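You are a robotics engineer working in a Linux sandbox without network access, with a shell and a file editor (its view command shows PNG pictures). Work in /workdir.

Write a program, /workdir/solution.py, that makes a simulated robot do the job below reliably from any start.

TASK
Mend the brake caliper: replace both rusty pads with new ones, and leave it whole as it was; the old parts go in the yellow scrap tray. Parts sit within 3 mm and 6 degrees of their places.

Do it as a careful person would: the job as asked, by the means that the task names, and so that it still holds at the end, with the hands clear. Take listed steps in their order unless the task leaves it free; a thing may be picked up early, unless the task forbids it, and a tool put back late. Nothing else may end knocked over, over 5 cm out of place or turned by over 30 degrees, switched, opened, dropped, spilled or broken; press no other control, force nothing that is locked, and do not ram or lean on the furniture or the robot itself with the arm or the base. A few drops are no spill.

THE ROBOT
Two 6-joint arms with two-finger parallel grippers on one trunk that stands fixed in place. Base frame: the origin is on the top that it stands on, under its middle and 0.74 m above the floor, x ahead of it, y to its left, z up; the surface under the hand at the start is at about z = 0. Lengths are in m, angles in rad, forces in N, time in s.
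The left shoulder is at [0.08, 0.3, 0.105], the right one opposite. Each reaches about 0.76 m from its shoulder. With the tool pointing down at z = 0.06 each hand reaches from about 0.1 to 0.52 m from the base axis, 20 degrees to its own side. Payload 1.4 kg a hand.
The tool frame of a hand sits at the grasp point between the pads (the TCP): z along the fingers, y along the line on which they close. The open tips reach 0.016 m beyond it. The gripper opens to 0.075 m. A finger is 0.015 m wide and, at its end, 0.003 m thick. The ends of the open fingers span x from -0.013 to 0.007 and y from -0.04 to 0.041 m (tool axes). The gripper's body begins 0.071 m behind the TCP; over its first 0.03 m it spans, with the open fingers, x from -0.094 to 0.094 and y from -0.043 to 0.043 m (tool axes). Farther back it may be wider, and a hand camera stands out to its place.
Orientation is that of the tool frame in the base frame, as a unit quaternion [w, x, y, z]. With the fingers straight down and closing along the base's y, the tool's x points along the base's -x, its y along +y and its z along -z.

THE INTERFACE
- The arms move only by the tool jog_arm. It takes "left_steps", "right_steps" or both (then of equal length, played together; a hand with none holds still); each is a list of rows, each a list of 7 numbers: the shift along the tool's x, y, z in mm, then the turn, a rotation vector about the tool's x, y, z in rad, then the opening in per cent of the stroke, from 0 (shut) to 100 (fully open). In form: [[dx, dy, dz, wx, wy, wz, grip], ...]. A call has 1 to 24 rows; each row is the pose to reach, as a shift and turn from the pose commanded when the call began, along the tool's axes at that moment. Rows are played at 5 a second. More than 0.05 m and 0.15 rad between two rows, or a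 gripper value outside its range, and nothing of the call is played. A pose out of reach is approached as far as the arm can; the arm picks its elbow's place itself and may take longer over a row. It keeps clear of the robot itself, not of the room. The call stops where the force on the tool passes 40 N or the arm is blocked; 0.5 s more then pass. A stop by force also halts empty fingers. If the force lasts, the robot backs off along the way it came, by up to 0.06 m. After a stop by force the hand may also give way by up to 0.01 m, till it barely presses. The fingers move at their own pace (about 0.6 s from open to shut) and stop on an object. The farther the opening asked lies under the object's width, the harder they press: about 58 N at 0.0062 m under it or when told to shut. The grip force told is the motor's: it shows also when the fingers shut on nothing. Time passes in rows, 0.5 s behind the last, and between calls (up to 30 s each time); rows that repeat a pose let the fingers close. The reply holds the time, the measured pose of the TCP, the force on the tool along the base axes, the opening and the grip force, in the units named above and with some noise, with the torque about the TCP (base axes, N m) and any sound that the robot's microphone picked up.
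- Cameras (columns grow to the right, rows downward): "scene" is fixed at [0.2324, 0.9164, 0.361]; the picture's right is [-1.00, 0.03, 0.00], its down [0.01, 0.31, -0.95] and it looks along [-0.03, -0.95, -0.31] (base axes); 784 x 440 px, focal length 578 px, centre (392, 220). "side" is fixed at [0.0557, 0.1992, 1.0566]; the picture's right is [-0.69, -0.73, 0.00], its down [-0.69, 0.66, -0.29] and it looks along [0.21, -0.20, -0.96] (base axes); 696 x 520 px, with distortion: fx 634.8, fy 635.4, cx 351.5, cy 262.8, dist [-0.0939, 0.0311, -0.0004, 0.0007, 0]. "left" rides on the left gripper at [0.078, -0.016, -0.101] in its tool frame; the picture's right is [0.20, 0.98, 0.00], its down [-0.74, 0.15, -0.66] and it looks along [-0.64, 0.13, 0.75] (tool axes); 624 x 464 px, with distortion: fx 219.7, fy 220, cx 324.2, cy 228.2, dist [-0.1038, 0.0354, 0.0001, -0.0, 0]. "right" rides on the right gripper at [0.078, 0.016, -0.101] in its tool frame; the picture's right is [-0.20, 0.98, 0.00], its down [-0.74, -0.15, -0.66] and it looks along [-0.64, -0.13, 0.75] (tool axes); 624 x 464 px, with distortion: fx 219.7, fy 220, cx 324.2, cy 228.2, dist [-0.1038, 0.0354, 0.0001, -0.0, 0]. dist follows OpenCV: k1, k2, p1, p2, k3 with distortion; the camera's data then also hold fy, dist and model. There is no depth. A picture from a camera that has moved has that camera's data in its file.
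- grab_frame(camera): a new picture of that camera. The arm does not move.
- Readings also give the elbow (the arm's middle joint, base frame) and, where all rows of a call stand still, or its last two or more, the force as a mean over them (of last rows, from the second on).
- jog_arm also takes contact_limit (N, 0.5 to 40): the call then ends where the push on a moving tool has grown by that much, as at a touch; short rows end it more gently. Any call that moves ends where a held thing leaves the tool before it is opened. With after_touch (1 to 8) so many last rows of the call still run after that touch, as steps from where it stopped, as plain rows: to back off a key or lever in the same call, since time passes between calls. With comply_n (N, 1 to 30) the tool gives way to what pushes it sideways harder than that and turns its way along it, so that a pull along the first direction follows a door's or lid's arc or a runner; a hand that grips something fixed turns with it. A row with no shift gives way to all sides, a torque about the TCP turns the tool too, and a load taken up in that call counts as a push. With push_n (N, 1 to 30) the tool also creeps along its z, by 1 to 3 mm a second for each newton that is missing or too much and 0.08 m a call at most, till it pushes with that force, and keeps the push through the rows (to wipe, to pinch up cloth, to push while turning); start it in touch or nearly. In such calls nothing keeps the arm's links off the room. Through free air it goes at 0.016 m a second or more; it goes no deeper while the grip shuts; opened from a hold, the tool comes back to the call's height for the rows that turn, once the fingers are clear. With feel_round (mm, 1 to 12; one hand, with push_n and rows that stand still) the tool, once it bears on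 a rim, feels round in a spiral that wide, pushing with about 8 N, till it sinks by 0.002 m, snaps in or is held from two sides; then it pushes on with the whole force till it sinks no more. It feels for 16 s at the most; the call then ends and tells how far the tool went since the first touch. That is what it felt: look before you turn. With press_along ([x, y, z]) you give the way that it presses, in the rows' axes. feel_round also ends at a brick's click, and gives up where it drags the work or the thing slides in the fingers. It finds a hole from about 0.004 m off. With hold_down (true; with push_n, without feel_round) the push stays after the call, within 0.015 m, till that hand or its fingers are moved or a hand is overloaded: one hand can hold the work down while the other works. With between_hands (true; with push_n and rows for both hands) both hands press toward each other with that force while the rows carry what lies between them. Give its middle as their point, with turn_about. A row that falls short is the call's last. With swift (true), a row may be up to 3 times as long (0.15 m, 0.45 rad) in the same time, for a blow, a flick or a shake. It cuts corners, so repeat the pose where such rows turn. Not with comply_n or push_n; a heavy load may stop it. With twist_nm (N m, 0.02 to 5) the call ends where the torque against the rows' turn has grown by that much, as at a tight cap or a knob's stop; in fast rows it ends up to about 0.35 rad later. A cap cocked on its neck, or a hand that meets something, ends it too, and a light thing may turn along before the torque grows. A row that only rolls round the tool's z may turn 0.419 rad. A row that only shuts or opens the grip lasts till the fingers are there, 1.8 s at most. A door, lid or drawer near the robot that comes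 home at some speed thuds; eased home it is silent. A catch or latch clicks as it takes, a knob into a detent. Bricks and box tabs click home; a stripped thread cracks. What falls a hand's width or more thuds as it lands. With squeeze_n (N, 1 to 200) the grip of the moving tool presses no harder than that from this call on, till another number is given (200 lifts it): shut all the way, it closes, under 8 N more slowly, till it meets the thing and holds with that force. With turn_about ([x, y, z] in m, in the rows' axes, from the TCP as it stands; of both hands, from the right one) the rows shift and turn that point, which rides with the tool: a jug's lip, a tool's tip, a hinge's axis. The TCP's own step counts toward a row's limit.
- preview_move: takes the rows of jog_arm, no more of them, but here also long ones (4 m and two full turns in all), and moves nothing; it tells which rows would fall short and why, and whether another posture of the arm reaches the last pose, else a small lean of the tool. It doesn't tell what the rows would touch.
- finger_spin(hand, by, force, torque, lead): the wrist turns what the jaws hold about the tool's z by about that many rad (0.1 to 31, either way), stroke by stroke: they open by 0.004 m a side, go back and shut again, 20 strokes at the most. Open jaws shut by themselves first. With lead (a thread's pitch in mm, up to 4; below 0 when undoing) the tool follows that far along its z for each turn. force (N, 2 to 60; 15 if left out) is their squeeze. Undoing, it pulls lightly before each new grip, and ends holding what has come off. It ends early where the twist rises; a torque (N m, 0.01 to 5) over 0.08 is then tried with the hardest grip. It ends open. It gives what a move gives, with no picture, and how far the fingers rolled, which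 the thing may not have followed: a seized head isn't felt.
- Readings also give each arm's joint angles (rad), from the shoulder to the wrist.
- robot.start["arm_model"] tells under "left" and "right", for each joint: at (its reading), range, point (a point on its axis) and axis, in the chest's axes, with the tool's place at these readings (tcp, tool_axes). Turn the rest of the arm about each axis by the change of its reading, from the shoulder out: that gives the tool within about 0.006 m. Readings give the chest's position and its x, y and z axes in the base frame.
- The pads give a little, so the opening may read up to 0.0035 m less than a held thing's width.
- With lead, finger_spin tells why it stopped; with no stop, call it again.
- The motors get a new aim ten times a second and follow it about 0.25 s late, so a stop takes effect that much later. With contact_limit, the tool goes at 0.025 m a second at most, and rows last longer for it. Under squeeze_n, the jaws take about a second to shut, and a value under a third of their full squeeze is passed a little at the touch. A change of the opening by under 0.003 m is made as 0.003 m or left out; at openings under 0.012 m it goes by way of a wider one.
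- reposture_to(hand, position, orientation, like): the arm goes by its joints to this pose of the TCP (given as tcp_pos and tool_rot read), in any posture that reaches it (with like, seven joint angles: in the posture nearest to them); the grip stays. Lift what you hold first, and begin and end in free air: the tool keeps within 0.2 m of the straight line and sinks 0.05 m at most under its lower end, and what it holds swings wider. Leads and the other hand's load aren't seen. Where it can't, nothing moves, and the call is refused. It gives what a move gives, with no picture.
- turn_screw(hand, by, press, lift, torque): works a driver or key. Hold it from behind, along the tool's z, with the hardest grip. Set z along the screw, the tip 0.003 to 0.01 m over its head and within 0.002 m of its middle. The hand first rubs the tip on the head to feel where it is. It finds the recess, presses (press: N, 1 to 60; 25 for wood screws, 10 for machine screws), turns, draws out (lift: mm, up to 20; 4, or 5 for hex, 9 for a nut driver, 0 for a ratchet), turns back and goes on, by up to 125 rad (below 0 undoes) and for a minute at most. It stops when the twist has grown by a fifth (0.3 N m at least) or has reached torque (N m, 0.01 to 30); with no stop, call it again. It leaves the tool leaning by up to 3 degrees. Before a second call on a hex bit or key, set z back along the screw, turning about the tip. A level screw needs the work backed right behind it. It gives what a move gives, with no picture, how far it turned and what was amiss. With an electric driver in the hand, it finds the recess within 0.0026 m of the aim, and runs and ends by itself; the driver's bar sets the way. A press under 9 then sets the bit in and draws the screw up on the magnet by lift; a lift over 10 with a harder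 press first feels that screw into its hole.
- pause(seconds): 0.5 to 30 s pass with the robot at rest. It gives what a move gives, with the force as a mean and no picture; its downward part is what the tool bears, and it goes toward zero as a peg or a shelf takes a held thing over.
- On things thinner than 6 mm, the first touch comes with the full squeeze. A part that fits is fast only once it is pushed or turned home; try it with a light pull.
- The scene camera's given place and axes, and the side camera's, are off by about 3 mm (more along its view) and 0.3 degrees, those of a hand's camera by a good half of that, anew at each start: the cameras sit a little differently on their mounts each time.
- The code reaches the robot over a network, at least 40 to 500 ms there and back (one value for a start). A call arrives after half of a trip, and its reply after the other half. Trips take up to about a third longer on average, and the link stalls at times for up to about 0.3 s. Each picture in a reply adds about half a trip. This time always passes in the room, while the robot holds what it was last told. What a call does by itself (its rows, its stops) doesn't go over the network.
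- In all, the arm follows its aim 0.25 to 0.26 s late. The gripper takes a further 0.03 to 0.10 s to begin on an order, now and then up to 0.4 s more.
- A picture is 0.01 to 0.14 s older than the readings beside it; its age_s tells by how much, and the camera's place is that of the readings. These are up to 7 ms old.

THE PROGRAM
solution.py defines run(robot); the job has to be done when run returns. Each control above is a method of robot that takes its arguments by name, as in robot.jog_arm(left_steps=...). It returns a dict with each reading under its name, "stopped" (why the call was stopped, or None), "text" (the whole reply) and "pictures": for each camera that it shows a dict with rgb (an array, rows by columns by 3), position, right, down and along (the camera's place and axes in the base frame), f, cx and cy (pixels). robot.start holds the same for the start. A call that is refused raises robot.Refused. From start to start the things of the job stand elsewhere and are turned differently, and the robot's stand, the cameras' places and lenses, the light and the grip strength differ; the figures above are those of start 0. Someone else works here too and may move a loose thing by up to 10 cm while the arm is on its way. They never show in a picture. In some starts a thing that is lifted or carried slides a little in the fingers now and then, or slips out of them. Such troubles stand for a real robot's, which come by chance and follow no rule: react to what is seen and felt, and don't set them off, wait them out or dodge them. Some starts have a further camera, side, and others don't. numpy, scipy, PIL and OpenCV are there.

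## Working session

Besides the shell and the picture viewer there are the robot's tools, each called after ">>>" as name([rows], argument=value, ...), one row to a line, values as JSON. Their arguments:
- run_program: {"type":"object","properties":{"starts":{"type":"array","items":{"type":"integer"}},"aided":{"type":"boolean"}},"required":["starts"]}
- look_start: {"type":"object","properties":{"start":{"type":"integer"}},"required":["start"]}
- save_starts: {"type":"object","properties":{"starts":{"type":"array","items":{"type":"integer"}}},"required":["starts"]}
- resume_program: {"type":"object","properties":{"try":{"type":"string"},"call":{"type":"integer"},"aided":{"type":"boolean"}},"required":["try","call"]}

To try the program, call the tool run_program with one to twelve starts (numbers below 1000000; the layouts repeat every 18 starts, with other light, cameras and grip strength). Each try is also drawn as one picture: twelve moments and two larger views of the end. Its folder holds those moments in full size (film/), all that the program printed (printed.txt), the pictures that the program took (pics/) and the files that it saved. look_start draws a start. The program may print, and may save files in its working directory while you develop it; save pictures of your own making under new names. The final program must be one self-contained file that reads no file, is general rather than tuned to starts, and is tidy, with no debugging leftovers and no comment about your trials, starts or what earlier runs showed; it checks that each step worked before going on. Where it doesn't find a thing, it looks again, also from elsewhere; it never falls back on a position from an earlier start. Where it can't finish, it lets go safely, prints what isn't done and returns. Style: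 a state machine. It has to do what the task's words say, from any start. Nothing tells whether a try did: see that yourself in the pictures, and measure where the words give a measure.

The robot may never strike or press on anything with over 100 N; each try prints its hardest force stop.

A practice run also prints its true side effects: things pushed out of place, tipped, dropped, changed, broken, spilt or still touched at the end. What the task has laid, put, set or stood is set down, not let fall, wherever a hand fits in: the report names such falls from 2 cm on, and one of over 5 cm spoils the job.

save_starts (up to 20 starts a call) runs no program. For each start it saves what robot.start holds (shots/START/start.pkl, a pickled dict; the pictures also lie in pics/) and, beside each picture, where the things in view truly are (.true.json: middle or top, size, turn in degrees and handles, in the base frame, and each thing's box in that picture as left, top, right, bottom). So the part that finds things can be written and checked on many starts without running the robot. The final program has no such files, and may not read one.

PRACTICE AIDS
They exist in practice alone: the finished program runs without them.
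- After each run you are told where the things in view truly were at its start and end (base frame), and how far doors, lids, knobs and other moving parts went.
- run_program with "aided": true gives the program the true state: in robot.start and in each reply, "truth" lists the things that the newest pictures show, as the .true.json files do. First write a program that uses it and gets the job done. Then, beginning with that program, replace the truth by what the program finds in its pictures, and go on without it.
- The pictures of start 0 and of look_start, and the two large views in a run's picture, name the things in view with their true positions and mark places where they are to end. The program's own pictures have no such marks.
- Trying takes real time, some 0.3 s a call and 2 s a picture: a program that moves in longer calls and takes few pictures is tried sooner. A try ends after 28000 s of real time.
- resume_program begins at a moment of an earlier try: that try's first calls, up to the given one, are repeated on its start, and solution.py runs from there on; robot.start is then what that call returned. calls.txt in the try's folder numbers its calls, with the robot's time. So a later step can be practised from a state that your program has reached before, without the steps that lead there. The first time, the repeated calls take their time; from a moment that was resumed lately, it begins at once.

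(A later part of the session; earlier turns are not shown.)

```bash
cd /workdir; cat src/e_world*
```

```text
# ------------------------------------------------------------------------- the bench

# How far a thing may be from where it is expected: x, y, z in mm and turns in degrees, along its own axes.
ON_TABLE = (15, 15, .2, .15, .15, 10)
STANDING = (12, 12, .3, .3, 3, 10)
LYING = (15, 15, 3, 4, 4, 12)
LEANING = (10, 10, 4, 5, 5, 8)
IN_SLOT = (1, 1, .4, .5, 2, 1.5)
ON_PADS = (2, 3, 2, 5, 4, 4)
IN_LUG = (4, .4, .4, .01, 2, 1.5)
IN_FINGERS = (1.5, .4, 2, 1, 4, 1)
SLIDING = (.25, .2, 3, .5, 1, .5)
SWINGING = (4, .5, 6, 2, 10, 2)
DRIFT = (.3, .3, .3, .3, .3, .3)
# The ways in which a held thing may have slid: sideways, down, and swinging by degrees.
SLIDES = np.array(list(itertools.product(range(-3, 4), range(-4, 12), range(-8, 9))))
SLIDE_POSES = np.array([at(x=x, z=z, pitch=swing) for x, z, swing in SLIDES])
EASY = 25
CLEARLY = .12    # by how much a fit has to be better to count against the expected one
# The ways in which each body can rest on the table: its pose, the turns to try, and its slack.
PAD_RESTS = [(np.eye(4), range(0, 360, 15), STANDING), (at(pitch=-90), range(0, 360, 15), LYING),
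             (at(z=15, pitch=90), range(0, 360, 15), LYING)]
SPRING_RESTS = [(rest, range(0, 180, 10), ON_TABLE) for rest in (np.eye(4), at(z=13, roll=180))]
# The spring on the tip of one wing, leaning so that it falls on its feet.
TIPPING = [at(0, -19 * s, 32, roll=68 * s) for s in SIGNS]
RESTS = {CALIPER: [(np.eye(4), range(-20, 21, 10), ON_TABLE)], TRAY: [(np.eye(4), range(-90, 90, 10), ON_TABLE)],
         HOLDER: [(np.eye(4), range(0, 360, 10), ON_TABLE)], OLD_PAD: PAD_RESTS, NEW_PAD: PAD_RESTS,
         SPRING: SPRING_RESTS, PIN: [(at(z=6.5, pitch=3), range(0, 360, 10), LYING)]}
# The robot's own mast and shoulders: x, y and z ranges.
ROBOT_BOXES = np.array([[(-60, 50), (-50, 50), (0, 60)], [(-90, 25), (-25, 25), (0, 600)]]
                       + [[(0, 120), (y - 45, y + 45), (0, 160)] for y in (-300, 300)]
                       + [[(15, 105), (y - 105, y + 105), (0, 6)] for y in (-300, 300)], float)

Guess = namedtuple('Guess', 'place slack parent local pivot', defaults=[np.eye(4)])


class Thing:
    """A body on the bench. It rides with its parent, which is another thing, an arm or nothing."""

    def __init__(self, belief, name, body, material, place='lost', slack=ON_TABLE, parent=None, local=np.eye(4)):
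        self.belief, self.name, self.body, self.material = belief, name, body, material
        self.boxes = np.array([np.c_[corners.min(0), corners.max(0)] for corners, _ in body.parts])
        if body is PIN:    # hands come from above, so the room under a pin is of no use
            self.boxes[:, 2, 0] = -90
        self.place, self.left_at = place, None    # left_at: where it last left a hand
        self.is_now(place, slack, parent, local)

    @property
    def pose(self):
        return self.local if self.parent is None else self.parent.pose @ self.local

    @property
    def known(self):
        return self.place != 'lost' and (not isinstance(self.parent, Thing) or self.parent.known)

    def is_now(self, place, slack, parent, local, pivot=np.eye(4)):
        """Note where the thing has got to, and how far it may be off there about a frame of its own."""
        if self.place == 'held':
            self.left_at = apply(self.pose, self.body.middle)[:2]
        self.place, self.slack, self.parent, self.local, self.pivot = place, in_radians(slack), parent, local, pivot
        self.doubt()

    def lose(self):
        self.is_now('lost', ON_TABLE, None, self.pose)

    def doubt(self):
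        self.belief.loosen(self, 0, self.slack)

    def correct(self, change):
        self.local = self.local @ self.pivot @ nudged(np.eye(4), change) @ inverse(self.pivot)


def centred(body, rest):
    """A resting pose, shifted so that the body's middle is over the origin."""
    return at(*-apply(rest, body.middle)[:2]) @ rest


def box_distance(boxes, points):
    """Distance from each point to the nearest of the boxes."""
    beyond = np.maximum(np.maximum(boxes[:, :, 0] - points[:, None], points[:, None] - boxes[:, :, 1]), 0)
    return np.linalg.norm(beyond, axis=2).min(1)


class Bench:
    """What is known of the things, and the ways of looking at them."""

    def __init__(self, belief):
        self.belief, self.things = belief, []

    def add(self, *description):
        self.things.append(Thing(self.belief, *description))
        return self.things[-1]

    def scene(self, arm, without=()):
        to_camera = inverse(arm.camera)
        return arm.own_parts() + [(thing.body, to_camera @ thing.pose) for thing in self.things
                                  if thing not in without and thing.known]

    def clearance(self, points, thing):
        """Distance from each point to the robot or to anything known other than this thing."""
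        gaps = box_distance(ROBOT_BOXES, points)
        for other in self.things:
            if other is not thing and other.known:
                local = apply(inverse(other.pose), points)
                near = np.linalg.norm(local - other.body.middle, axis=1) < other.body.radius + 70
                gaps[near] = np.minimum(gaps[near], box_distance(other.boxes, local[near]))
        return gaps

    def gaps(self, thing, grip, tools):
        """The least gap round the hand at each of these poses; it counts for more the nearer it is to the tips."""
        def room(centres):
            return np.minimum(self.clearance(centres.reshape(-1, 3), thing).reshape(centres.shape[:2]), centres[..., 2])

        fingers = FINGER_BALLS + (0, grip.opening / 2, 0, 0)
        balls = np.vstack([PALM_BALLS, fingers, fingers * (1, -1, 1, 1)])
        hand = room(np.einsum('nij,bj->nbi', tools[:, :3, :3], balls[:, :3]) + tools[:, None, :3, 3]) - balls[:, 3]
        motors = room(grip.arm.wrist_motors(tools)) - MOTOR_RADIUS
        return np.hstack([hand * np.maximum(120 / (35 - balls[:, 2]), 1), motors]).min(1)

    def ease(self, thing, grip, frames, wanted=True):
        """How freely a grip takes the thing at each of these poses, up to EASY; below 0 it cannot.

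        It is the least of the joints' margins in degrees and of the gaps round the hand in millimetres.
        """
        tools = frames @ grip.pose
        carried = tools.copy()
        carried[:, 2, 3] = CARRY
        margins = [grip.arm.margin(tools), grip.arm.margin(at(z=70) @ tools), grip.arm.margin(carried) + 30]
        ease = np.min(margins, axis=0).clip(max=EASY) * wanted
        ease[ease > 0] = np.minimum(ease[ease > 0], self.gaps(thing, grip, tools[ease > 0]))
        return ease

    def free_spots(self, thing, radius, farthest):
        """Poses on the table, upright or lying as now, that leave a thing this much room, and the room to spare."""
        rests = [centred(thing.body, rest) for k, (rest, _, _) in enumerate(RESTS[thing.body])
                 if k == 0 or rest[2, :3] @ thing.pose[2, :3] > .7]
        rests += TIPPING * (thing.body is SPRING and bool(thing.pose[2, 2] < .5))
        pitch = 15 if len(rests) == 1 else 30
        places = np.array([(x, y, 15.) for x in np.arange(110, farthest, pitch) for y in np.arange(-260, 261, pitch)])
        room = self.clearance(places, thing) - radius
        turns = np.array([at(yaw=yaw) @ rest for rest in rests for yaw in range(0, 360, 15)])
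        spots = np.vstack([pose(place=(x, y, 0)) @ turns for x, y, _ in places[room > 0]])
        return spots, np.repeat(room[room > 0] + 2, len(turns))

    @staticmethod
    def lies_in(thing, tray):
        corners = apply(inverse(tray.pose) @ thing.pose, thing.body.corners)
        return tray.known and (np.abs(corners.mean(0) - tray.body.middle) < (62, 82, 30)).all()

    def outline(self, arm, thing):
        """The shape to look for, with the pads that stand in it if it is the holder, and the rest of the scene."""
        contents = [part for part in self.things if part.parent is thing and part.place == 'holder']
        parts = [piece for part in contents for piece in placed(part.body.parts, part.local)]
        return Body(thing.body.parts + parts, 3) if parts else thing.body, self.scene(arm, [thing] + contents)

    def expectation(self, arm, thing, body):
        """How uncertain a thing's pose is in the camera's frame, and the gain for what is learnt about it."""
        centre, dependence, link = apply(thing.pose, body.middle), {}, thing
        while isinstance(link, Thing):
            dependence[link], link = levers(link.pose @ link.pivot, centre), link.parent
        if link is not arm:
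            dependence[arm.lasting] = dependence[arm.play] = -arm.jacobian(arm.joints + arm.offsets, centre)
        to_camera = np.kron(np.eye(2), arm.camera[:3, :3].T)
        return self.belief.predict({subject: to_camera @ matrix for subject, matrix in dependence.items()})

    def measure(self, arm, view, thing, starts=()):
        """Fit a thing to the view, from where it is expected or from other starts."""
        body, others = self.outline(arm, thing)
        covariance, gain = self.expectation(arm, thing, body)
        expected = inverse(arm.camera) @ thing.pose
        reaches = (10, 7, 5, 3, 2, 2) if thing.parent is None else (6, 4, 3, 2, 2)
        result = max((fit(view, body, start, others, expected, covariance, reaches) for start in starts or [expected]),
                     key=lambda found: found.quality * found.count ** .5)
        self.last = (expected, result, others)  #D
        return result, body, covariance, gain

    def sight(self, arm, view, thing, good=.4, starts=()):
        """Measure a thing and, if the fit is good, learn from it."""
        self.belief.loosen(thing, 1, np.minimum(thing.slack / 4, in_radians(DRIFT)))
        result, body, covariance, gain = self.measure(arm, view, thing, starts)
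        note(self, arm, view, thing, *self.last, good)  #D
        if result.quality < good:
            return False
        for _ in range(3):
            self.belief.correct(gain @ centred_offset(body, result.pose, inverse(arm.camera) @ thing.pose))
        self.belief.sharpen(covariance, gain, result.information / 2)
        return True

    def note_slide(self, arm, view, thing):
        """Shift a held thing to where its edges show clearly sharper than where it is expected."""
        to_camera, slid = inverse(arm.camera) @ thing.pose, thing.pivot @ SLIDE_POSES @ inverse(thing.pivot)
        scores = sharpness(view, thing.body, to_camera, self.scene(arm, [thing]), to_camera @ slid)
        best = (scores - .002 * np.linalg.norm(SLIDES * (3, 1, 1), axis=1)).argmax()
        if scores[best] > 1.1 * scores[np.abs(SLIDES).max(1) <= 1].max():
            log('SLID', SLIDES[best], scores[best] / scores[np.abs(SLIDES).max(1) <= 1].max())  #D
            thing.local = thing.local @ slid[best]
            self.belief.loosen(thing, 1, thing.slack / 2)

    def follow(self, arm, view, thing):
        """Sight a held thing, which may have slid a little between the fingers, or else have swung far."""
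        if thing.body is not PIN:
            self.note_slide(arm, view, thing)
        self.belief.loosen(thing, 1, in_radians(SLIDING))
        quality = self.measure(arm, view, thing)[0].quality
        if quality < .65:
            covariance, pivot = self.belief.covariance.copy(), inverse(arm.camera) @ thing.pose @ thing.pivot
            starts = [pivot @ at(z=z, pitch=swing) @ inverse(thing.pivot) for swing in (0, -14, 14) for z in (0, 4, 8)]
            self.belief.loosen(thing, 1, in_radians(SWINGING))
            if self.sight(arm, view, thing, max(.4, quality + CLEARLY), starts):
                return True
            self.belief.covariance = covariance
        return self.sight(arm, view, thing, .3)

    def track(self, arm, view, thing, good=.45):
        """Sight a thing; if it fits only so-so where it is expected, search its neighbourhood for a better fit."""
        quality = self.measure(arm, view, thing)[0].quality
        if quality < good + .2:
            covariance = self.belief.covariance.copy()
            self.belief.loosen(arm.play, 1, arm.play.spreads)
            if thing.body is not CALIPER:
                thing.doubt()
            if self.sight(arm, view, thing, max(good, quality + CLEARLY), self.neighbours(arm, view, thing)):
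                return True
            self.belief.covariance = covariance
        return self.sight(arm, view, thing, good)

    def take_bearings(self, arm, view, landmarks):
        """Track those of the big things that are near and well in sight."""
        for thing in sorted(landmarks, key=lambda landmark: distance(landmark.pose, arm.pose)):
            edges = visible_edges(view, thing.body, inverse(arm.camera) @ thing.pose, self.scene(arm, [thing]))
            if thing.known and distance(thing.pose, arm.pose) < 330 and edges and len(edges[0]) > 200:
                self.track(arm, view, thing, .55)

    def neighbours(self, arm, view, thing):
        """The expected pose of a thing in the view, and those near it that match the colours best."""
        body, others = self.outline(arm, thing)
        span = np.clip(2.5 * np.sqrt(np.linalg.eigvalsh(self.expectation(arm, thing, body)[0][:3, :3])[-1]), 20, 70)
        to_camera, centre = inverse(arm.camera), at(*apply(thing.pose, body.middle))
        guesses = [to_camera @ centre @ at(z=z * span, yaw=yaw) @ inverse(centre) @ thing.pose
                   for yaw in (-7, 0, 7) for z in (-.25, 0, .25)]
        found = search(view, body, guesses, grid(span, span / 10) @ to_camera[:3, :3].T, others)
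        return [to_camera @ thing.pose] + [start for _, start in found[:4]]

    def hot_spots(self, arm, view, thing, near, count):
        """Places on the table, rather near than far, where the view shows most of a thing's colour."""
        pitch, size = 4, thing.body.radius
        x, y = np.meshgrid(np.arange(60, 540, pitch), np.arange(-480, 540, pitch))
        points = apply(inverse(arm.camera), np.c_[x.ravel(), y.ravel(), np.full(x.size, thing.body.middle[2])])
        pixels = view.project(points)
        heat = np.zeros(len(points), np.float32)
        seen = np.flatnonzero(view.shows(pixels) & (points[:, 2] > 30))
        heat[seen] = view.classes[pixels[seen, 1].astype(int), pixels[seen, 0].astype(int), thing.material]
        hot = np.flatnonzero(heat > .3)
        hidden = cast(self.scene(arm, [thing]), points[hot] / points[hot, 2:])[1]
        heat[hot[(hidden == thing.material) | (hidden == HAND)]] = 0
        heat = cv2.GaussianBlur(np.where(heat > .3, heat, 0).reshape(x.shape), (0, 0), size / pitch / 4)
        heat = np.where(heat > .1, heat, 0) / (1 + (np.hypot(x - near[0], y - near[1]) / 200) ** 2)
        spots = []
        while len(spots) < count and heat.max() > 0:
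            best = heat.argmax()
            spots.append((x.flat[best], y.flat[best]))
            heat[np.hypot(x - x.flat[best], y - y.flat[best]) < .8 * size] = 0
        return spots

    def discover(self, arm, view, thing, near):
        """Guesses at where a thing rests on the table or leans on something, from the colours in the view."""
        to_camera, (whole, others) = inverse(arm.camera), self.outline(arm, thing)
        reach = min(.8 * thing.body.radius, 60)
        shifts = grid(reach, reach / 10) @ to_camera[:3, :3].T
        spots, found = self.hot_spots(arm, view, thing, near, 4), []
        for (x, y), (rest, yaws, slack) in itertools.product(spots, RESTS[thing.body]):
            rest = centred(thing.body, rest)
            guesses = [to_camera @ at(x, y, yaw=yaw) @ rest for yaw in yaws]
            found += [(score, Guess('table', slack, None, arm.camera @ frame, inverse(rest)))
                      for score, frame in search(view, whole, guesses, shifts, others)[:2]]
        found = [(score, guess) for score, guess in sorted(found, key=lambda entry: -entry[0])
                 if self.clearance(apply(guess.local, [thing.body.middle]) + (0, 0, 5), thing)[0] > 3]
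        log('discover', thing.name, [(round(float(s), 2), g[3][:3, 3].round(), round(yaw_of(g[3] @ g[4]))) for s, g in found[:3]])  #D
        guesses = [guess for score, guess in found[:5] if score > .45]
        if thing.body in (OLD_PAD, NEW_PAD, SPRING):
            fall = Fall(view, arm.camera, whole, others)
            rests = [centred(whole, rest) for rest, _, _ in RESTS[whole]]
            guesses += [Guess('fallen', LEANING, None, frame, inverse(frame) @ at(*apply(frame, whole.middle)))
                        for places in [[near]] + [fall.in_line(spot) for spot in spots[:2]]
                        for frame in fall.poses(places, rests)[:6]]
        return guesses

    def identify(self, arm, view, thing, guesses, good=.55):
        """Take up the guess whose edges and colours fit the view best, if they fit well; firm rests count more."""
        merits = []
        for guess in guesses:
            thing.is_now(*guess)
            result, body, _, _ = self.measure(arm, view, thing)
            pattern = template(view, body, result.pose, self.outline(arm, thing)[1], rim=False)
            colours = view.likeness(*pattern) if pattern else 0
            firm = thing.slack[2] < 3
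            edges = result.quality * min(result.count / (90 if firm else 140), 1) * thing.known
            log(f'   guess {guess[0]} {guess[1] is LEANING} q{result.quality:.2f} n{result.count} l{colours:.2f}', apply(arm.camera @ result.pose, body.middle).round(), (arm.camera @ result.pose)[2, :3])  #D
            merits.append((edges > good and colours > .4) * edges * colours ** .5 * (1 if firm else .9))
        if max(merits, default=0) > 0:
            thing.is_now(*guesses[np.argmax(merits)])
            if self.sight(arm, view, thing, good - .15):
                return True
        thing.lose()
        return False

    def is_bare(self, arm, view, centre, radius):
        """Whether the table shows empty round a point, as far as it is in sight."""
        shifts = grid(radius, 4)
        points = apply(inverse(arm.camera), shifts[np.linalg.norm(shifts, axis=1) <= radius] + [*centre[:2], 0])
        free = points[view.shows(view.project(points)) & (cast(self.scene(arm), points / points[:, 2:])[2] < 0)]
        log('bare', len(free) / len(points), view.likeness(free, np.full(len(free), TABLE)) if len(free) else 0)  #D
        return len(free) > .15 * len(points) and view.likeness(free, np.full(len(free), TABLE)) > .7
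```

```bash
cd /workdir; sed -n 1,330p src/f_job*
```

```text
# --------------------------------------------------------------------------- the job

TILT = 30                         # of the left hand at the caliper
TOUCH = (-2, 0, 10)               # where the fingers take a thing, in the tool frame
STARTED = 17                      # how far a pin is drawn till the fingers fit between its head and the lug
LOOSE = 53                        # how far a pin is drawn till it slides freely
PARKED = 70.5                     # how far a pin is drawn to clear the pads and still hang in its lug
BACKS = 8                         # by how much the fingers' backs stand wider apart than their pads
HARDEST = 24                      # newtons on a pin
LEAD = 70                         # how far the command may run ahead of the hand before the arm counts as blocked
FOOTPRINT = 42                    # radius of the bare table that a part is set down on
FAIR = 6                          # the ease that is good enough
PATIENCE = 36                     # grasps and troubles before the job is given up

Grip = namedtuple('Grip', 'arm pose opening width squeeze')


def head_grip(arm, tilt):
    """The fingers on the sides of a pin's head."""
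    return Grip(arm, tool_at((1.2 + .15 * tilt, 0, 0), 0, tilt, (-1.5, 0, 8)), 30, 13.5, 200)


def pry_grip(arm, tilt):
    """The shut fingers beside the shaft of a seated pin, where its head meets the lug."""
    return Grip(arm, tool_at((17.7, 0, 0), -90, tilt, (7.3, 0, 9)), 0, 0, 200)


def bar_grip(arm, heading, tilt):
    """The fingers on the ends of the spring's bar, as deep as the table allows."""
    return Grip(arm, tool_at((0, 0, 12.5), heading, tilt, (-1, 0, 7.5)), 64, 50, 20)


def tab_grip(arm, end, heading, tilt):
    """The fingers on the edges of the spring's bar, where one end of it stands out over the wings."""
    return Grip(arm, tool_at((21 * end, 0, 12.5), heading, tilt, (-1, 0, 7.5)), 28, 14, 20)


def wing_grip(arm, end, heading, tilt):
    """The fingers on the edges of one wing of the spring, which lies on its back."""
    return Grip(arm, at(0, 25 * end, 1, pitch=180) @ tool_at((0, 0, 0), heading, tilt, (-1, 0, 8)), 34, 20, 20)


def plate_grip(arm, heading, tilt=TILT):
    """The fingers on both faces of a pad's back plate, under its notch."""
    return Grip(arm, tool_at((2.5, 0, 58), heading, tilt, TOUCH), 24, 5, 200)


def side_grip(arm, heading, tilt):
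    """The fingers on both sides of a pad: on the plate if they come from its back, else on the lining."""
    from_back = (heading == 0) == (tilt > 0)
    return Grip(arm, tool_at((3 if from_back else 14, 0, 32), heading, tilt, TOUCH), STROKE, 64, 200)


def end_grip(arm, from_back, heading):
    """The fingers square to a pad, on the top and the foot of its plate or of its lining."""
    face = at(3, 0, 31.5, pitch=-90) if from_back else at(14, 0, 21, pitch=90)
    return Grip(arm, face @ tool_at((0, 0, 0), heading, 0, TOUCH), STROKE, 63 if from_back else 42, 200)


def takes(grip, frames):
    """Whether a grip is meant for a part in these poses: the wide ones are for lying pads, the others for the rest."""
    return (grip.opening == STROKE) == ((frames[..., 2, 2] < .7) & (abs(frames[..., 2, 0]) > .7))


def tips(frames):
    """Whether a part that is let go in these poses tips over."""
    return abs(frames[..., 2, 2] - .5) < .3


def pin_in_lug(side, drawn):
    """The pose of a pin that is drawn so far, drooping once it is out of the far lug, and the point it hangs by."""
    lug = at(x=27 + max(drawn, 0))
    return PIN_SEATS[side] @ at(x=-drawn) @ lug @ at(pitch=-3 * (drawn > 50)) @ inverse(lug), lug


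class Job:
    """The state machine. Each state does one step, checks it, and returns the next state."""

    def __init__(self, robot):
        belief = Belief()
        self.left, self.right = self.arms = [Arm(robot, side, belief) for side in ('left', 'right')]
        self.bench = Bench(belief)
        add = self.bench.add
        self.caliper = caliper = add('caliper', CALIPER, RED)
        self.tray, self.holder = add('tray', TRAY, YELLOW), add('holder', HOLDER, DARK)
        self.spring = add('spring', SPRING, STEEL, 'seated', IN_SLOT, caliper, SPRING_SEAT)
        self.pins = {side: add('pin', PIN, YELLOW, 'seated', IN_LUG, caliper, PIN_SEATS[side]) for side in SIGNS}
        self.old_pads = {side: add('old pad', OLD_PAD, RUST, 'seated', IN_SLOT, caliper, PAD_SEATS[side])
                         for side in SIGNS}
        self.new_pads = {side: add('new pad', NEW_PAD, BLUE, 'holder', IN_SLOT, self.holder, HOLDER_SEATS[side])
                         for side in SIGNS}
        self.part = self.side = self.goal = None    # the part at hand, its side of the caliper, where it is to go
        self.grip = self.spots = None               # how it is held, and where it may be set down on its way
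        self.tried = []                             # the grips tried since the last one that held
        self.patience, self.setbacks = PATIENCE, 0  # what is left of it, and the troubles since the last grasp

    # ---- looking

    def make_way(self, arm):
        """Take the other arm out of this one's way."""
        other = self.right if arm is self.left else self.left
        if distance(other.pose, other.away) > 50:
            other.travel(other.away)

    def headroom(self, arm):
        return CARRY if arm.load and self.part is not self.spring else CRUISE

    def go(self, arm, goal):
        self.make_way(arm)
        arm.travel(goal, self.headroom(arm))

    def reaches(self, arm, goal):
        self.make_way(arm)
        return arm.reaches(goal, self.headroom(arm))

    def seats(self, thing):
        """The places made for a thing, to which it may have gone back."""
        if thing.body is PIN:
            return [('ajar', IN_LUG, self.caliper, *pin_in_lug(self.side, drawn)) for drawn in range(0, 81, 4)]
        if thing.body is SPRING:
            askew = [at(0, s * y, 12 + roll / 7, roll=s * roll) @ at(z=-12)
                     for s in SIGNS for y in (4, 8) for roll in (1, 10, 18)]
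            return [('ajar', ON_PADS, self.caliper, SPRING_SEAT @ lie, at(z=12)) for lie in [np.eye(4)] + askew]
        if thing is not self.part:
            return []
        seats = [('seated', IN_SLOT, self.caliper, PAD_SEATS[self.side])]
        return seats + [('holder', IN_SLOT, self.holder, HOLDER_SEATS[self.side])] * (thing.body is NEW_PAD)

    def look_at(self, place, size, turn=0, arm=None):
        """Look at a place from an arm's side, or turned from it, and take bearings from the big things in sight."""
        arm = arm or (self.left if place[1] > -40 or self.left.load else self.right)
        heading = np.degrees(np.arctan2(*(place - arm.pivots[0, :2])[::-1])) + turn
        lowest = CARRY if arm.load else 0
        tools = [at(*place, yaw=heading) @ tool_at((10 - 3 * tilt - size / 4, 0, max(z, lowest)), 0, tilt)
                 for tilt, z in ((20, 190), (8, CRUISE), (35, 190))]
        tool = max(tools, key=lambda tool: min(arm.margin(tool), FAIR))
        if self.reaches(arm, tool):
            self.go(arm, tool)
        view = arm.look()
        self.bench.take_bearings(arm, view, (self.caliper, self.tray, self.holder))
        return arm, view

    def find(self, thing, near):
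        """Look for a thing from three sides and then all over the table, with a closer look at what may be it."""
        near = np.array(near, float)
        others = sorted(np.mgrid[190:331:140, -340:461:160].reshape(2, -1).T, key=lambda p: np.hypot(*(near - p)))
        turns = np.roll((0, -45, 45), len(self.tried))
        for place, turn in [(near, turn) for turn in turns] + [(place, 0) for place in others]:
            for _ in range(2):
                arm, view = self.look_at(place, thing.body.radius, turn)
                guesses = self.bench.discover(arm, view, thing, near)
                if self.bench.identify(arm, view, thing, self.seats(thing) + guesses):
                    return
                likely = apply(guesses[0].local, thing.body.middle)[:2] if guesses else place
                if np.hypot(*(likely - place)) < 20:
                    break
                place = likely
        thing.is_now('lost', ON_TABLE, None, at(*near))
        self.patience -= 3
        raise Trouble(f'the {thing.name} is not to be found')

    def locate(self, thing, near):
        """Find a big thing, and get a full view of it."""
        self.find(thing, near)
        if np.hypot(*(thing.pose[:2, 3] - near)) > 60:
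            self.look_at(thing.pose[:2, 3], thing.body.radius)

    def see(self, arm, thing, good=.4):
        """Look at a thing afresh, and at what it rests in; what is not there any more counts as lost."""
        view, base = arm.look(), thing.parent or thing
        if base is not self.caliper:
            self.bench.take_bearings(arm, view, [self.caliper])
        if not self.bench.track(arm, view, base):
            missing = base
        elif thing is not base and not self.bench.sight(arm, view, thing, good):
            missing = thing
        else:
            return
        if missing is not self.caliper:
            missing.lose()
        raise Trouble(f'the {missing.name} is not where it was')

    def see_held(self, target=None):
        """Look at how the part sits in the fingers, and at where it is to go."""
        arm = self.grip.arm
        view = arm.look()
        if not self.bench.follow(arm, view, self.part):
            raise Trouble(f'the {self.part.name} is not in the fingers as it was')
        log('    in hand', show(offset(inverse(self.part.pivot) @ self.grip.pose @ self.part.local @ self.part.pivot, np.eye(4))), round(arm.width, 1))  #D
        if target and not self.bench.track(arm, view, target):
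            if target is not self.caliper:
                target.lose()
            raise Trouble(f'the {target.name} is not where it was')
        return view

    # ---- planning

    def misses(self, grip):
        return sum(other.arm is grip.arm and np.allclose(other.pose, grip.pose) for other in self.tried)

    def first_to_reach(self, grips, frames):
        """The first of the grips that can easily hold the part at all of these poses, or else the last."""
        return next((grip for grip in grips[:-1] if grip.arm.margin(np.array(frames) @ grip.pose).min() > FAIR
                     and self.misses(grip) < 2 and self.reaches(grip.arm, frames[-1] @ grip.pose)), grips[-1])

    def beside_pin(self):
        """How the hand stands beside the pin at hand, to pry it or to look at it."""
        stroke = [self.caliper.pose @ PIN_SEATS[self.side] @ at(x=-x) for x in (0, LOOSE / 2)]
        return self.first_to_reach([pry_grip(self.left, tilt) for tilt in (10, 20, 30)], stroke)

    def grips(self):
        """The grips with which the part at hand can be put in its place, the usual one first, and all its grips."""
        if self.part.body is PIN:
            stroke = [self.caliper.pose @ PIN_SEATS[self.side] @ end for end in (at(), at(x=-PARKED - 12, pitch=-6))]
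            return [self.first_to_reach([head_grip(self.left, tilt) for tilt in (30, 22, 15, 8)], stroke)], []
        if self.part.body is SPRING:
            way_in = [self.caliper.pose @ SPRING_SEAT @ at(z=z) for z in (60, 0)]
            every = [bar_grip(*how) for how in itertools.product(self.arms, (-90, 90), (-20, 10, 25, 40))]
            every += [tab_grip(*how) for how in itertools.product(self.arms, SIGNS, (0, 180), (-35, 15, 30, 45))]
            every += [wing_grip(*how) for how in itertools.product(self.arms, SIGNS, (-90, 90), (10, 30, 45))]
            return [self.first_to_reach([bar_grip(self.left, -90, tilt) for tilt in (15, 22, 30)], way_in)], every
        every = [plate_grip(*how) for how in itertools.product(self.arms, (-90, 90), range(0, 41, 10))]
        every += [side_grip(*how) for how in itertools.product(self.arms, (0, 180), (-80, -55, -45, 45, 60, 100))]
        every += [end_grip(*how) for how in itertools.product(self.arms, (True, False), (-90, 90))]
        final = [plate_grip(self.left, 90 * self.side)]
        return final + [grip for grip in every if grip.arm is self.left and self.part.body is OLD_PAD], every

    def plan_stopover(self, now, final, every):
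        """The best of the grips now for putting the part where a final grip can take it, and the spots for that.

        Where no grip leads there easily, those spots count too, for less, from which further grips do.
        """
        part, ease = self.part, self.bench.ease
        spots, room = self.bench.free_spots(part, FOOTPRINT, self.caliper.pose[0, 3] + 40)

        def narrowed(grip, worth):
            return np.minimum(worth, ease(part, grip, spots, worth > 0))

        worth = np.where(tips(spots), room, narrowed(final[0], room * takes(final[0], spots)))
        for stopovers in range(3):
            if stopovers:
                onward = [np.minimum(room, .7 * narrowed(other, worth).max()) * takes(other, spots) for other in every]
                worth = np.max([worth] + [narrowed(*pair) for pair in zip(every, onward)], axis=0)
            plans = [(grip, first, narrowed(grip, worth)) for grip, first in now]
            grip, first, best = max(plans, key=lambda plan: min(plan[1], plan[2].max()) + .01 * plan[2].max())
            if min(first, best.max()) > min(FAIR, .9 * max(first for _, first in now)):
                break
        score = (12 * np.log(best.clip(.1, 2.5 * FAIR)) + 4 * (best > FAIR + 1) + .1 * room.clip(max=40)
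                 - .02 * np.linalg.norm(spots[:, :3, 3] - part.pose[:3, 3], axis=1))
        log('stopover', grip.arm.side, first, best.max(), stopovers, best[score.argmax()], room[score.argmax()])  #D
        return grip, [spots[k] for k in np.argsort(-score) if best[k] > max(min(best.max(), FAIR) / 2, 0)]

    # ---- handling

    def grasp(self, grip):
        """Come down on the part, looking on the way, and shut the fingers on it."""
        arm, part = grip.arm, self.part
        heights = (30, 0) if part.parent is self.caliper else (85, 30, 0)
        for loose in (part, part.parent):
            if loose not in (None, self.caliper):
                loose.doubt()
        arm.opening = grip.opening
        self.tried.append(grip)
        self.go(arm, raised(part.pose @ grip.pose, heights[0]))
        for height in heights:
            if height < heights[0]:
                arm.glide(raised(part.pose @ grip.pose, height + 22), raised(part.pose @ grip.pose, height))
            self.see(arm, part, .3)
            arm.settle(raised(part.pose @ grip.pose, height), .7 + height / 15)
        if distance(arm.pose, part.pose @ grip.pose) > 4:
            raise Trouble(f'the hand does not get down to the {part.name}')
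        arm.set_opening(0, squeeze_n=grip.squeeze)
        log('grasp', part.name, arm.width, show(offset(arm.pose, part.pose @ grip.pose)))  #D
        if abs(arm.width - grip.width) > 3 + .06 * grip.width:
            self.let_go(arm, grip.opening)
            raise Trouble(f'the fingers missed the {part.name}')
        plumb = at(*TOUCH, pitch=np.degrees(np.arctan2(-arm.pose[2, 0], -arm.pose[2, 2])))
        part.is_now('held', IN_FINGERS, arm, inverse(grip.pose), grip.pose @ plumb)
        self.grip, self.tried, arm.load = grip, [], arm.width
        self.patience, self.setbacks = self.patience - 1, 0

    def lower(self, goal, beyond, step=9):
        """Lower the part to the goal and beyond, till it bears; returns how far above the goal it stays."""
        arm, part = self.grip.arm, self.part
        height = reached = part.pose[2, 3] - goal[2, 3]
        while height > -beyond and reached - height < 3.5:
            height = max(height - np.clip(height - 3, 2.5, step), -beyond)
            arm.glide(at(z=height) @ goal @ inverse(part.local))
            *aside, reached = part.pose[:3, 3] - goal[:3, 3]
            arm.trim[:2] -= .5 * np.clip(aside, -2, 2)
            log('  lower', round(height), show(offset(part.pose, goal)), arm.reply[arm.side + '_force'])  #D
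        return reached

    @staticmethod
    def let_go(arm, opening):
        """Take the pressure off, open the fingers and go up."""
        arm.load = None
        arm.glide(arm.pose)
        arm.set_opening(opening)
        arm.glide(raised(arm.pose, 35))

    def tool_for(self, frame):
        """The tool pose that brings the held part to a pose in the caliper's frame."""
        return self.caliper.pose @ frame @ inverse(self.part.local)

    def bring_in(self, way_in):
        """Carry the part over the caliper, and look at both at each pose of the way in."""
        arm, first = self.left, self.tool_for(way_in[0])
        if distance(arm.pose, first) > 40:
            self.go(arm, first)
        for frame in way_in:
            if distance(arm.pose, self.tool_for(frame)) > 3:
                arm.glide(self.tool_for(frame))
            self.see_held(self.caliper)
            arm.settle(self.tool_for(frame))

    def drawn(self):
        """How far the pin at hand is out of its seat."""
        return -(inverse(self.caliper.pose @ PIN_SEATS[self.side]) @ self.part.pose)[0, 3]

    def pin_tool(self, drawn):
        return self.tool_for(PIN_SEATS[self.side] @ at(x=-drawn))

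    def slide_pin(self, target, hardest):
        """Slide the held pin along its holes, pressing as hard as that takes; returns whether it clicked home."""
        arm, force, clicked = self.grip.arm, 0., False
        sign = np.sign(target - self.drawn())
        direction = -sign * self.caliper.pose[:3, 0]
        hardest = min(hardest, LEAD / arm.give(direction))
        for _ in range(60):
```

```bash
cd /workdir; sed -n 331,660p src/f_job*; cat src/z_debug.py
```

```text
            goal = self.drawn() + sign * min(5, sign * (target - self.drawn()))
            arm.glide(self.pin_tool(goal), force=force * direction)
            lag = sign * (goal - self.drawn())
            log(f'  slide {goal:.0f} F{force:.1f}', show(offset(arm.pose, self.pin_tool(goal))), arm.reply[arm.side + '_force'], arm.heard, true_pin(self, self.side))  #D
            if sign * (target - self.drawn()) < 1 or (force >= hardest and lag > 1) or clicked:
                break
            clicked = bool(arm.heard) and self.drawn() < 5
            force = np.clip(force + lag / arm.give(direction), 0, hardest)
        arm.glide(self.pin_tool(self.drawn() - .3 * sign * force))
        return clicked

    def release_pin(self):
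        self.part.is_now('ajar', IN_LUG, self.caliper, *pin_in_lug(self.side, self.drawn()))
        self.let_go(self.grip.arm, self.grip.opening)

    # ---- states

    def survey(self):
        """Find the cameras' places on the hands, then the caliper, the tray and the holder."""
        for arm in self.arms:
            for heading in (0, 40, -40):
                arm.travel(tool_at((280, 300 * arm.sign, 150), heading, 8))
                if arm.calibrate(arm.look()):
                    break
        self.locate(self.caliper, (290, 100))
        self.locate(self.tray, (260, 300))
        self.look_at(self.caliper.pose[:2, 3], CALIPER.radius, arm=self.right)
        self.locate(self.holder, (250, -170))
        return self.choose

    def steps(self):
        """The steps that count now, in their order: the parts, where they are to go, and the state that puts them."""
        refit = any(pad.place != 'seated' for pad in self.new_pads.values())
        spring = {0: self.spring}
        return ([(self.pins, 'parked', self.draw_pin)] * (refit or self.spring.place != 'seated')
                + [(spring, 'table', self.set_down)] * refit
                + [(self.old_pads, 'tray', self.lay_in_tray), (self.new_pads, 'seated', self.seat_pad),
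                   (spring, 'seated', self.seat_spring), (self.pins, 'seated', self.press_pin)])

    def choose(self):
        """Go on with the first step that is still to do; but repeated trouble in one hold ends that hold."""
        if self.part and self.part.place == 'held' and (self.setbacks >= 2 or self.patience <= 0):
            return self.unload if self.setbacks < 4 else self.put_down_here
        if self.patience <= 0:
            return self.withdraw
        if not self.caliper.known:
            return self.survey
        for parts, self.goal, put in self.steps():
            for self.side, self.part in parts.items():
                if self.part.place == 'held':
                    return put if self.spots is None else self.set_down
                if self.part.place != self.goal:
                    started = self.goal == 'parked' and STARTED < self.drawn() < LOOSE
                    return self.look_for if not self.part.known else self.pry_pin if started else self.take
        return self.withdraw

    def look_for(self):
        """Find the part at hand, or what it stands in. The spring is taken to be as little turned as can be."""
        thing = self.part if self.part.place == 'lost' else self.part.parent
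        before = thing.pose
        self.find(thing, before[:2, 3] if thing.left_at is None else thing.left_at)
        if thing is self.spring and thing.parent is None and before[:2, 0] @ thing.pose[:2, 0] < 0:
            thing.local = thing.local @ at(yaw=180)
        if thing.body is OLD_PAD and self.bench.lies_in(thing, self.tray):
            thing.is_now('tray', LYING, self.tray, inverse(self.tray.pose) @ thing.pose)
        log('found', thing.name, thing.place, show(offset(thing.pose, np.eye(4))), true_things(self, TRUE_NAMES[thing.name]))  #D
        return self.choose

    def take(self):
        """Pick the part up: as it is needed if that can be done, else for a stopover on the table."""
        part, (final, every) = self.part, self.grips()
        in_caliper = part.parent is self.caliper
        rated = [(grip, self.bench.ease(part, grip, part.pose[None], takes(grip, part.pose))[0]
                  / max(self.misses(grip), 1) ** 2) for grip in final + every]
        rated = [(final[0], EASY)] if in_caliper else [entry for entry in rated if entry[1] > 0]
        while rated:
            direct = [entry for entry in rated if entry[1] >= FAIR and any(entry[0] is grip for grip in final)]
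            if direct and self.goal != 'table':
                grip, self.spots = max(direct, key=lambda entry: entry[1])[0], None
            else:
                grip, self.spots = self.plan_stopover(rated, final, every)
            if in_caliper or self.reaches(grip.arm, part.pose @ grip.pose):
                break
            rated = [entry for entry in rated if entry[0] is not grip]
        else:
            part.lose()
            raise Trouble(f'there is no way to take the {part.name}')
        self.grasp(grip)
        if part.body is not PIN:
            height = 76 if in_caliper and part is not self.spring else 28
            grip.arm.glide(*(at(z=height * k / 3) @ grip.arm.pose for k in (1, 2, 3)))
            self.see_held()
        return self.choose

    def draw_pin(self):
        """Draw a tight pin far enough to pry it on, and a loose one to where it is parked."""
        if self.drawn() < LOOSE - 5:
            self.slide_pin(min(STARTED + 15 + self.drawn() / 2, LOOSE - 15), HARDEST)
        else:
            self.slide_pin(PARKED, 4)
        self.release_pin()
        return self.check_parked

    def pry_pin(self):
        """Spread the fingers between lug and head; pulled by the soft arm, the pin would leap out as it comes loose."""
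        def tool(gap, aside):
            return self.caliper.pose @ PIN_SEATS[self.side] @ at(x=-gap / 2) @ grip.pose @ at(x=-aside)

        arm, grip = self.left, self.beside_pin()
        arm.opening = grip.opening
        self.tried.append(grip)
        self.go(arm, raised(tool(self.drawn(), 2.5), 30))
        for height in (30, 0):
            arm.glide(raised(tool(self.drawn(), 2.5), height))
            self.see(arm, self.part, .3)
            arm.settle(raised(tool(self.drawn(), 2.5), height), .7 + height / 15)
        self.patience -= 1
        for gap in np.linspace(self.drawn(), LOOSE + 3, 7):
            arm.opening = gap - BACKS
            arm.glide(tool(gap, -1.5))
            log(f'  pry {gap:.0f} w{arm.width:.1f}', show(offset(arm.pose, tool(gap, 0))), arm.reply['left_force'], arm.reply['left_grip_force'], arm.heard, true_pin(self, self.side))  #D
            self.part.is_now('ajar', IN_LUG, self.caliper, *pin_in_lug(self.side, arm.width + BACKS))
        arm.glide(tool(gap, 2))
        self.let_go(arm, arm.width - 15)
        return self.check_parked

    def check_parked(self):
        """The pin is parked once it is seen to clear the pads and to hang safely in its lug."""
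        self.see(self.left, self.part)
        log('drawn', self.drawn(), true_pin(self, self.side))  #D
        if -3 < self.drawn() - PARKED < 5:
            self.part.place = 'parked'
        return self.choose

    def press_pin(self):
        """Press the pin home; where it jams on the way, draw it back and line it up anew."""
        for _ in range(3):
            self.grip.arm.settle(self.pin_tool(self.drawn()))
            if self.slide_pin(-15, HARDEST) or self.drawn() < 3:
                break
            self.slide_pin(min(self.drawn() + 12, PARKED), HARDEST)
            self.see_held(self.caliper)
        self.release_pin()
        return self.check_home

    def check_home(self):
        """The pin is home once a look from its side shows no gap under its head."""
        arm, pin = self.left, self.part
        self.go(arm, raised(self.caliper.pose @ PIN_SEATS[self.side] @ self.beside_pin().pose, 35))
        view = arm.look()
        self.bench.track(arm, view, self.caliper)
        if not self.bench.identify(arm, view, pin, self.seats(pin), .3) or self.drawn() > 2:
            raise Trouble('the pin is not home')
        log('released', self.drawn(), true_pin(self, self.side))  #D
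        pin.place = 'seated'
        return self.choose

    def set_down(self):
        """Put the part on the first of its spots that shows bare table."""
        arm, part = self.grip.arm, self.part
        while self.spots:
            spot = self.spots.pop(0)
            under = at(*apply(spot, part.body.middle)[:2], yaw=yaw_of(spot))
            log('spot', under[:2, 3], yaw_of(spot), spot[2, 2])  #D
            if not self.reaches(arm, spot @ inverse(part.local)):
                self.spots = [other for other in self.spots if distance(spot, other) + 2 * angle(spot, other) > 50]
                continue
            self.go(arm, at(z=45) @ spot @ inverse(part.local))
            view = arm.look()
            self.bench.follow(arm, view, part)
            if tips(spot) or self.bench.is_bare(arm, view, under[:3, 3], FOOTPRINT):
                arm.settle(at(z=40) @ spot @ inverse(part.local), 1)
                self.lower(spot, 14, 12)
                slack = ON_TABLE if part is self.spring else STANDING if spot[2, 2] > .9 else LYING
                part.is_now('table', slack, None, spot, inverse(spot) @ under)
                self.let_go(arm, self.grip.opening + 2)
                if tips(spot):
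                    part.lose()
                else:
                    self.see(arm, part)
                return self.choose
            self.spots = [other for other in self.spots if distance(spot, other) > FOOTPRINT]
        raise Trouble(f'there is no room for the {part.name}')

    def lay_in_tray(self):
        """Put the pad's foot on the tray's floor, leaning far over, so that it lies down as the fingers leave."""
        arm, pad, tray = self.left, self.part, self.tray
        if tray.known:
            self.go(arm, tool_at((*tray.pose[:2, 3] + (10, -20), 185), -60, 15))
            tray.doubt()
            self.see_held(tray)
        else:
            self.find(tray, tray.pose[:2, 3])
        other = self.old_pads[-self.side]
        taken = (inverse(tray.pose) @ other.pose @ at(*pad.body.middle))[1, 3] if other.place == 'tray' else -self.side
        options = []
        for x, y, yaw, way, lean in itertools.product((-20, 0, 20), (30, 45), range(0, 360, 15), SIGNS, (45, 60, 90)):
            foot = at(x, -np.sign(taken) * y, 4, yaw=yaw) @ at(x=-25 * way)
            options.append([foot @ at(pitch=way * degrees) @ at(x=-15 * (way > 0)) for degrees in (lean, 90)])
        options = np.array(options)
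        held, frames = self.grip._replace(pose=inverse(pad.local)), tray.pose @ options[:, 0]
        ease = np.minimum(self.bench.ease(pad, held, frames),
                          self.bench.gaps(pad, held, frames @ held.pose @ at(z=-35)))
        score = ease.clip(max=2 * FAIR) - 6 * options[:, 0, 2, 2] + .1 * abs(options[:, 0, 1, 3])
        for leaning, flat in options[[k for k in np.argsort(-score) if ease[k] > 0]]:
            if self.reaches(arm, tray.pose @ leaning @ inverse(pad.local)):
                break
        else:
            raise Trouble('the hand cannot get into the tray')
        log('tray', ease.max(), leaning[2, 2])  #D
        self.go(arm, at(z=45) @ tray.pose @ leaning @ inverse(pad.local))
        self.see_held(tray)
        arm.glide(at(z=20) @ tray.pose @ leaning @ inverse(pad.local))
        arm.settle(at(z=20) @ tray.pose @ leaning @ inverse(pad.local), 1)
        self.lower(tray.pose @ leaning, 14)
        pad.is_now('released', LYING, tray, flat @ at(z=-8), at(*pad.body.middle, pitch=90))
        arm.load = None
        arm.set_opening(self.grip.opening + 6)
        arm.glide(arm.pose @ at(z=-35), at(z=40) @ arm.pose @ at(z=-35))
        view = arm.look()
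        self.bench.track(arm, view, tray)
        log('laid', true_things(self, 'rusty pad'))  #D
        if self.bench.track(arm, view, pad) and self.bench.lies_in(pad, tray):
            pad.place = 'tray'
        else:
            pad.lose()
        return self.choose

    def seat_pad(self):
        """Bring the pad's foot into the pocket clear of the wall, then along the wall past the disc and down."""
        arm, pad, seat = self.left, self.part, PAD_SEATS[self.side]
        self.bring_in([seat @ at(x=4, z=z) for z in (76, 58, 53)])
        for x, y in ((4, 0), (5, 2.3), (5, -2.3), (4, 4.5), (4, -4.5)):
            arm.settle(self.tool_for(seat @ at(x, y, 53)))
            if self.lower(self.caliper.pose @ seat @ at(x, y, 42), 0, 3) < 2.5:
                arm.glide(self.tool_for(seat @ at(-2.5, y, 42.5)))
                if all(self.lower(self.caliper.pose @ seat @ at(out, y, z), 6 * (z == 0), step) < 3
                       for out, z, step in ((-1.5, 35, 3), (0, 0, 9))):
                    break
            arm.glide(self.tool_for(seat @ at(1, y, 48)), self.tool_for(seat @ at(x, y, 53)))
            log('CAUGHT', x, y)  #D
        else:
            arm.glide(self.tool_for(seat @ at(x=2, z=76)))
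            pad.doubt()
            raise Trouble('the new pad does not go in')
        pad.is_now('released', IN_SLOT, self.caliper, seat)
        self.let_go(arm, 20)
        self.see(arm, pad)
        pad.place = 'seated'
        log('fitted', show(offset(pad.local, seat)), true_things(self, 'new blue pad'))  #D
        return self.choose

    def seat_spring(self):
        arm, spring = self.left, self.spring
        self.bring_in([SPRING_SEAT @ at(z=z) for z in (28, 10)])
        self.lower(self.caliper.pose @ SPRING_SEAT, 6)
        spring.is_now('ajar', ON_PADS, self.caliper, SPRING_SEAT, at(z=12))
        self.let_go(arm, 62)
        self.see(arm, spring)
        self.go(arm, self.caliper.pose @ tool_at((-20, 0, 140), 0, 15))
        self.see(arm, spring)
        error = offset(spring.local, SPRING_SEAT)
        log('spring', show(error), true_things(self, 'pad spring'))  #D
        if np.linalg.norm(error[:3]) > 2.3 or np.degrees(np.linalg.norm(error[3:])) > 4.5:
            raise Trouble('the spring does not lie in the notches')
        spring.place = 'seated'
        return self.choose

    def after(self, trouble):
        """The state that follows a trouble. Past the end of the patience, a few tries are left for letting go."""
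        print(f'Trouble: {trouble}.')
        self.patience, self.setbacks = self.patience - 1, self.setbacks + 1
        return self.regroup if self.patience > -10 else self.report

    def regroup(self):
        """After a trouble: what has left the fingers unseen counts as lost, and the empty hands go up."""
        for arm in self.arms:
            if self.part and (self.part.place == 'released' or self.part.parent is arm and not arm.load):
                self.part.lose()
            if not arm.load and arm.pose[2, 3] < CRUISE:
                arm.glide(raised(arm.pose, 20))
        return self.choose

    def unload(self):
        """Let go safely: leave a pin in its lug, and put anything else on the table."""
        part = self.part
        if part.body is PIN:
            self.release_pin()
            return self.choose
        held = self.grip._replace(pose=inverse(part.local))
        self.spots = self.plan_stopover([(held, EASY)], *self.grips())[1]
        self.spots = self.spots or self.plan_stopover([(held, EASY)], [held], [])[1]
        return self.set_down

    def put_down_here(self):
        """Where no spot will do, lower the part onto whatever is under it."""
        part = self.part
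        self.lower(at(z=-apply(part.pose, part.body.corners)[:, 2].min()) @ part.pose, 14, 12)
        part.lose()
        self.let_go(self.grip.arm, self.grip.opening)
        return self.choose

    def withdraw(self):
        for arm in self.arms:
            self.make_way(arm)
        return self.report

    def report(self):
        undone = [part.name for parts, goal, _ in self.steps()[-4:] for part in parts.values() if part.place != goal]
        print('Not done, as these are not in their places: ' + ', '.join(undone) + '.' if undone else
              'Both pads are replaced, and the caliper is whole again.')


def run(robot):
    job = Job(robot)
    state = job.survey
    while state:
        log('==', state.__name__, job.part and job.part.name, job.side, LAST['r'].get('clock')) if state != job.choose else save(False)  #D
        try:
            state = state()
        except (Trouble, robot.Refused, ValueError) as trouble:
            log('TROUBLE', trouble, true_things(job, TRUE_NAMES[job.part.name]) if job.part else '')  #D
            state = job.after(trouble)
    save()  #D


import pickle, time
np.set_printoptions(precision=2, suppress=True, linewidth=200)
OUT = open('out.txt', 'w'); NOTES = []; VIEWS = []; T0 = time.process_time()
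def log(*a): print(*[round(float(x), 2) if isinstance(x, (float, np.floating)) else x for x in a], file=OUT, flush=True)
def show(e): return '[' + ' '.join(f'{x:.1f}' for x in np.r_[e[:3], np.degrees(e[3:])]) + ']'
_look = Arm.look
def look(self):
    v = _look(self); v.number = len(VIEWS); VIEWS.append(dict(side=self.side, camera=self.camera, width=self.width, mount=self.mount, tint=self.tint.copy())); return v
Arm.look = look
BODIES = dict(CALIPER=CALIPER, HOLDER=HOLDER, TRAY=TRAY, OLD_PAD=OLD_PAD, NEW_PAD=NEW_PAD, PIN=PIN, SPRING=SPRING, F0=FINGERS[-1], F1=FINGERS[1], PALM=PALM)
def bname(b): return next((k for k, v in BODIES.items() if v is b), None)
def note(bench, arm, view, thing, expected, result, others, good):
    e = offset(arm.camera @ result.pose, arm.camera @ expected)
    t = template(view, thing.body, result.pose, others, False)
    like = view.likeness(*t) if t else -1
    log(f'  #{view.number} n{len(NOTES)} {thing.name} q{result.quality:.2f} n{result.count} l{like:.2f}', show(e), '' if result.quality >= good else 'BAD')
    NOTES.append(dict(view=view.number, name=thing.name, place=thing.place, body=bname(thing.body), pose=result.pose, expected=expected, q=result.quality, others=[(bname(b), T) for b, T in others], camera=arm.camera, d=arm.offsets.copy()))
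LAST = {}
_read = Arm.read
def read(self, reply):
    _read(self, reply); LAST['r'] = reply
    if ' (row ' in reply.get('text', ''): log('TEXT', next(l for l in reply['text'].split('\n') if ' (row ' in l)[:260])
    if 'truth' in reply and 'c' not in LAST:
        c = [t for t in things_of(reply) if t['name'] == 'pad spring']
        if c: LAST['c'] = np.array([*c[0]['centre'][:2], 0]) * 1000
Arm.read = read
def things_of(r):
    t = r.get('truth', []); return t['things'] if isinstance(t, dict) else t
def true_things(job, name):
    return [((np.array(t['centre']) * 1000 - LAST.get('c', 0)).round().astype(int).tolist(), t['yaw'], t['tilt']) for t in things_of(LAST['r']) if t['name'] == name]
def true_pin(job, side):
    return [(-c[0] - 8, c[1] - 24 * side, c[2], y + 90, t - 90) for c, y, t in true_things(job, 'pad pin') if abs(c[1] - 24 * side) < 24]
TRUE_NAMES = {'pin': 'pad pin', 'spring': 'pad spring', 'old pad': 'rusty pad', 'new pad': 'new blue pad', 'tray': 'yellow scrap tray', 'holder': 'pad holder', 'caliper': 'x'}
def save(end=True):
    if end: log('cpu', time.process_time() - T0, 'clock', LAST['r'].get('clock'))
    pickle.dump((VIEWS, NOTES), open('log.pkl', 'wb'))
```

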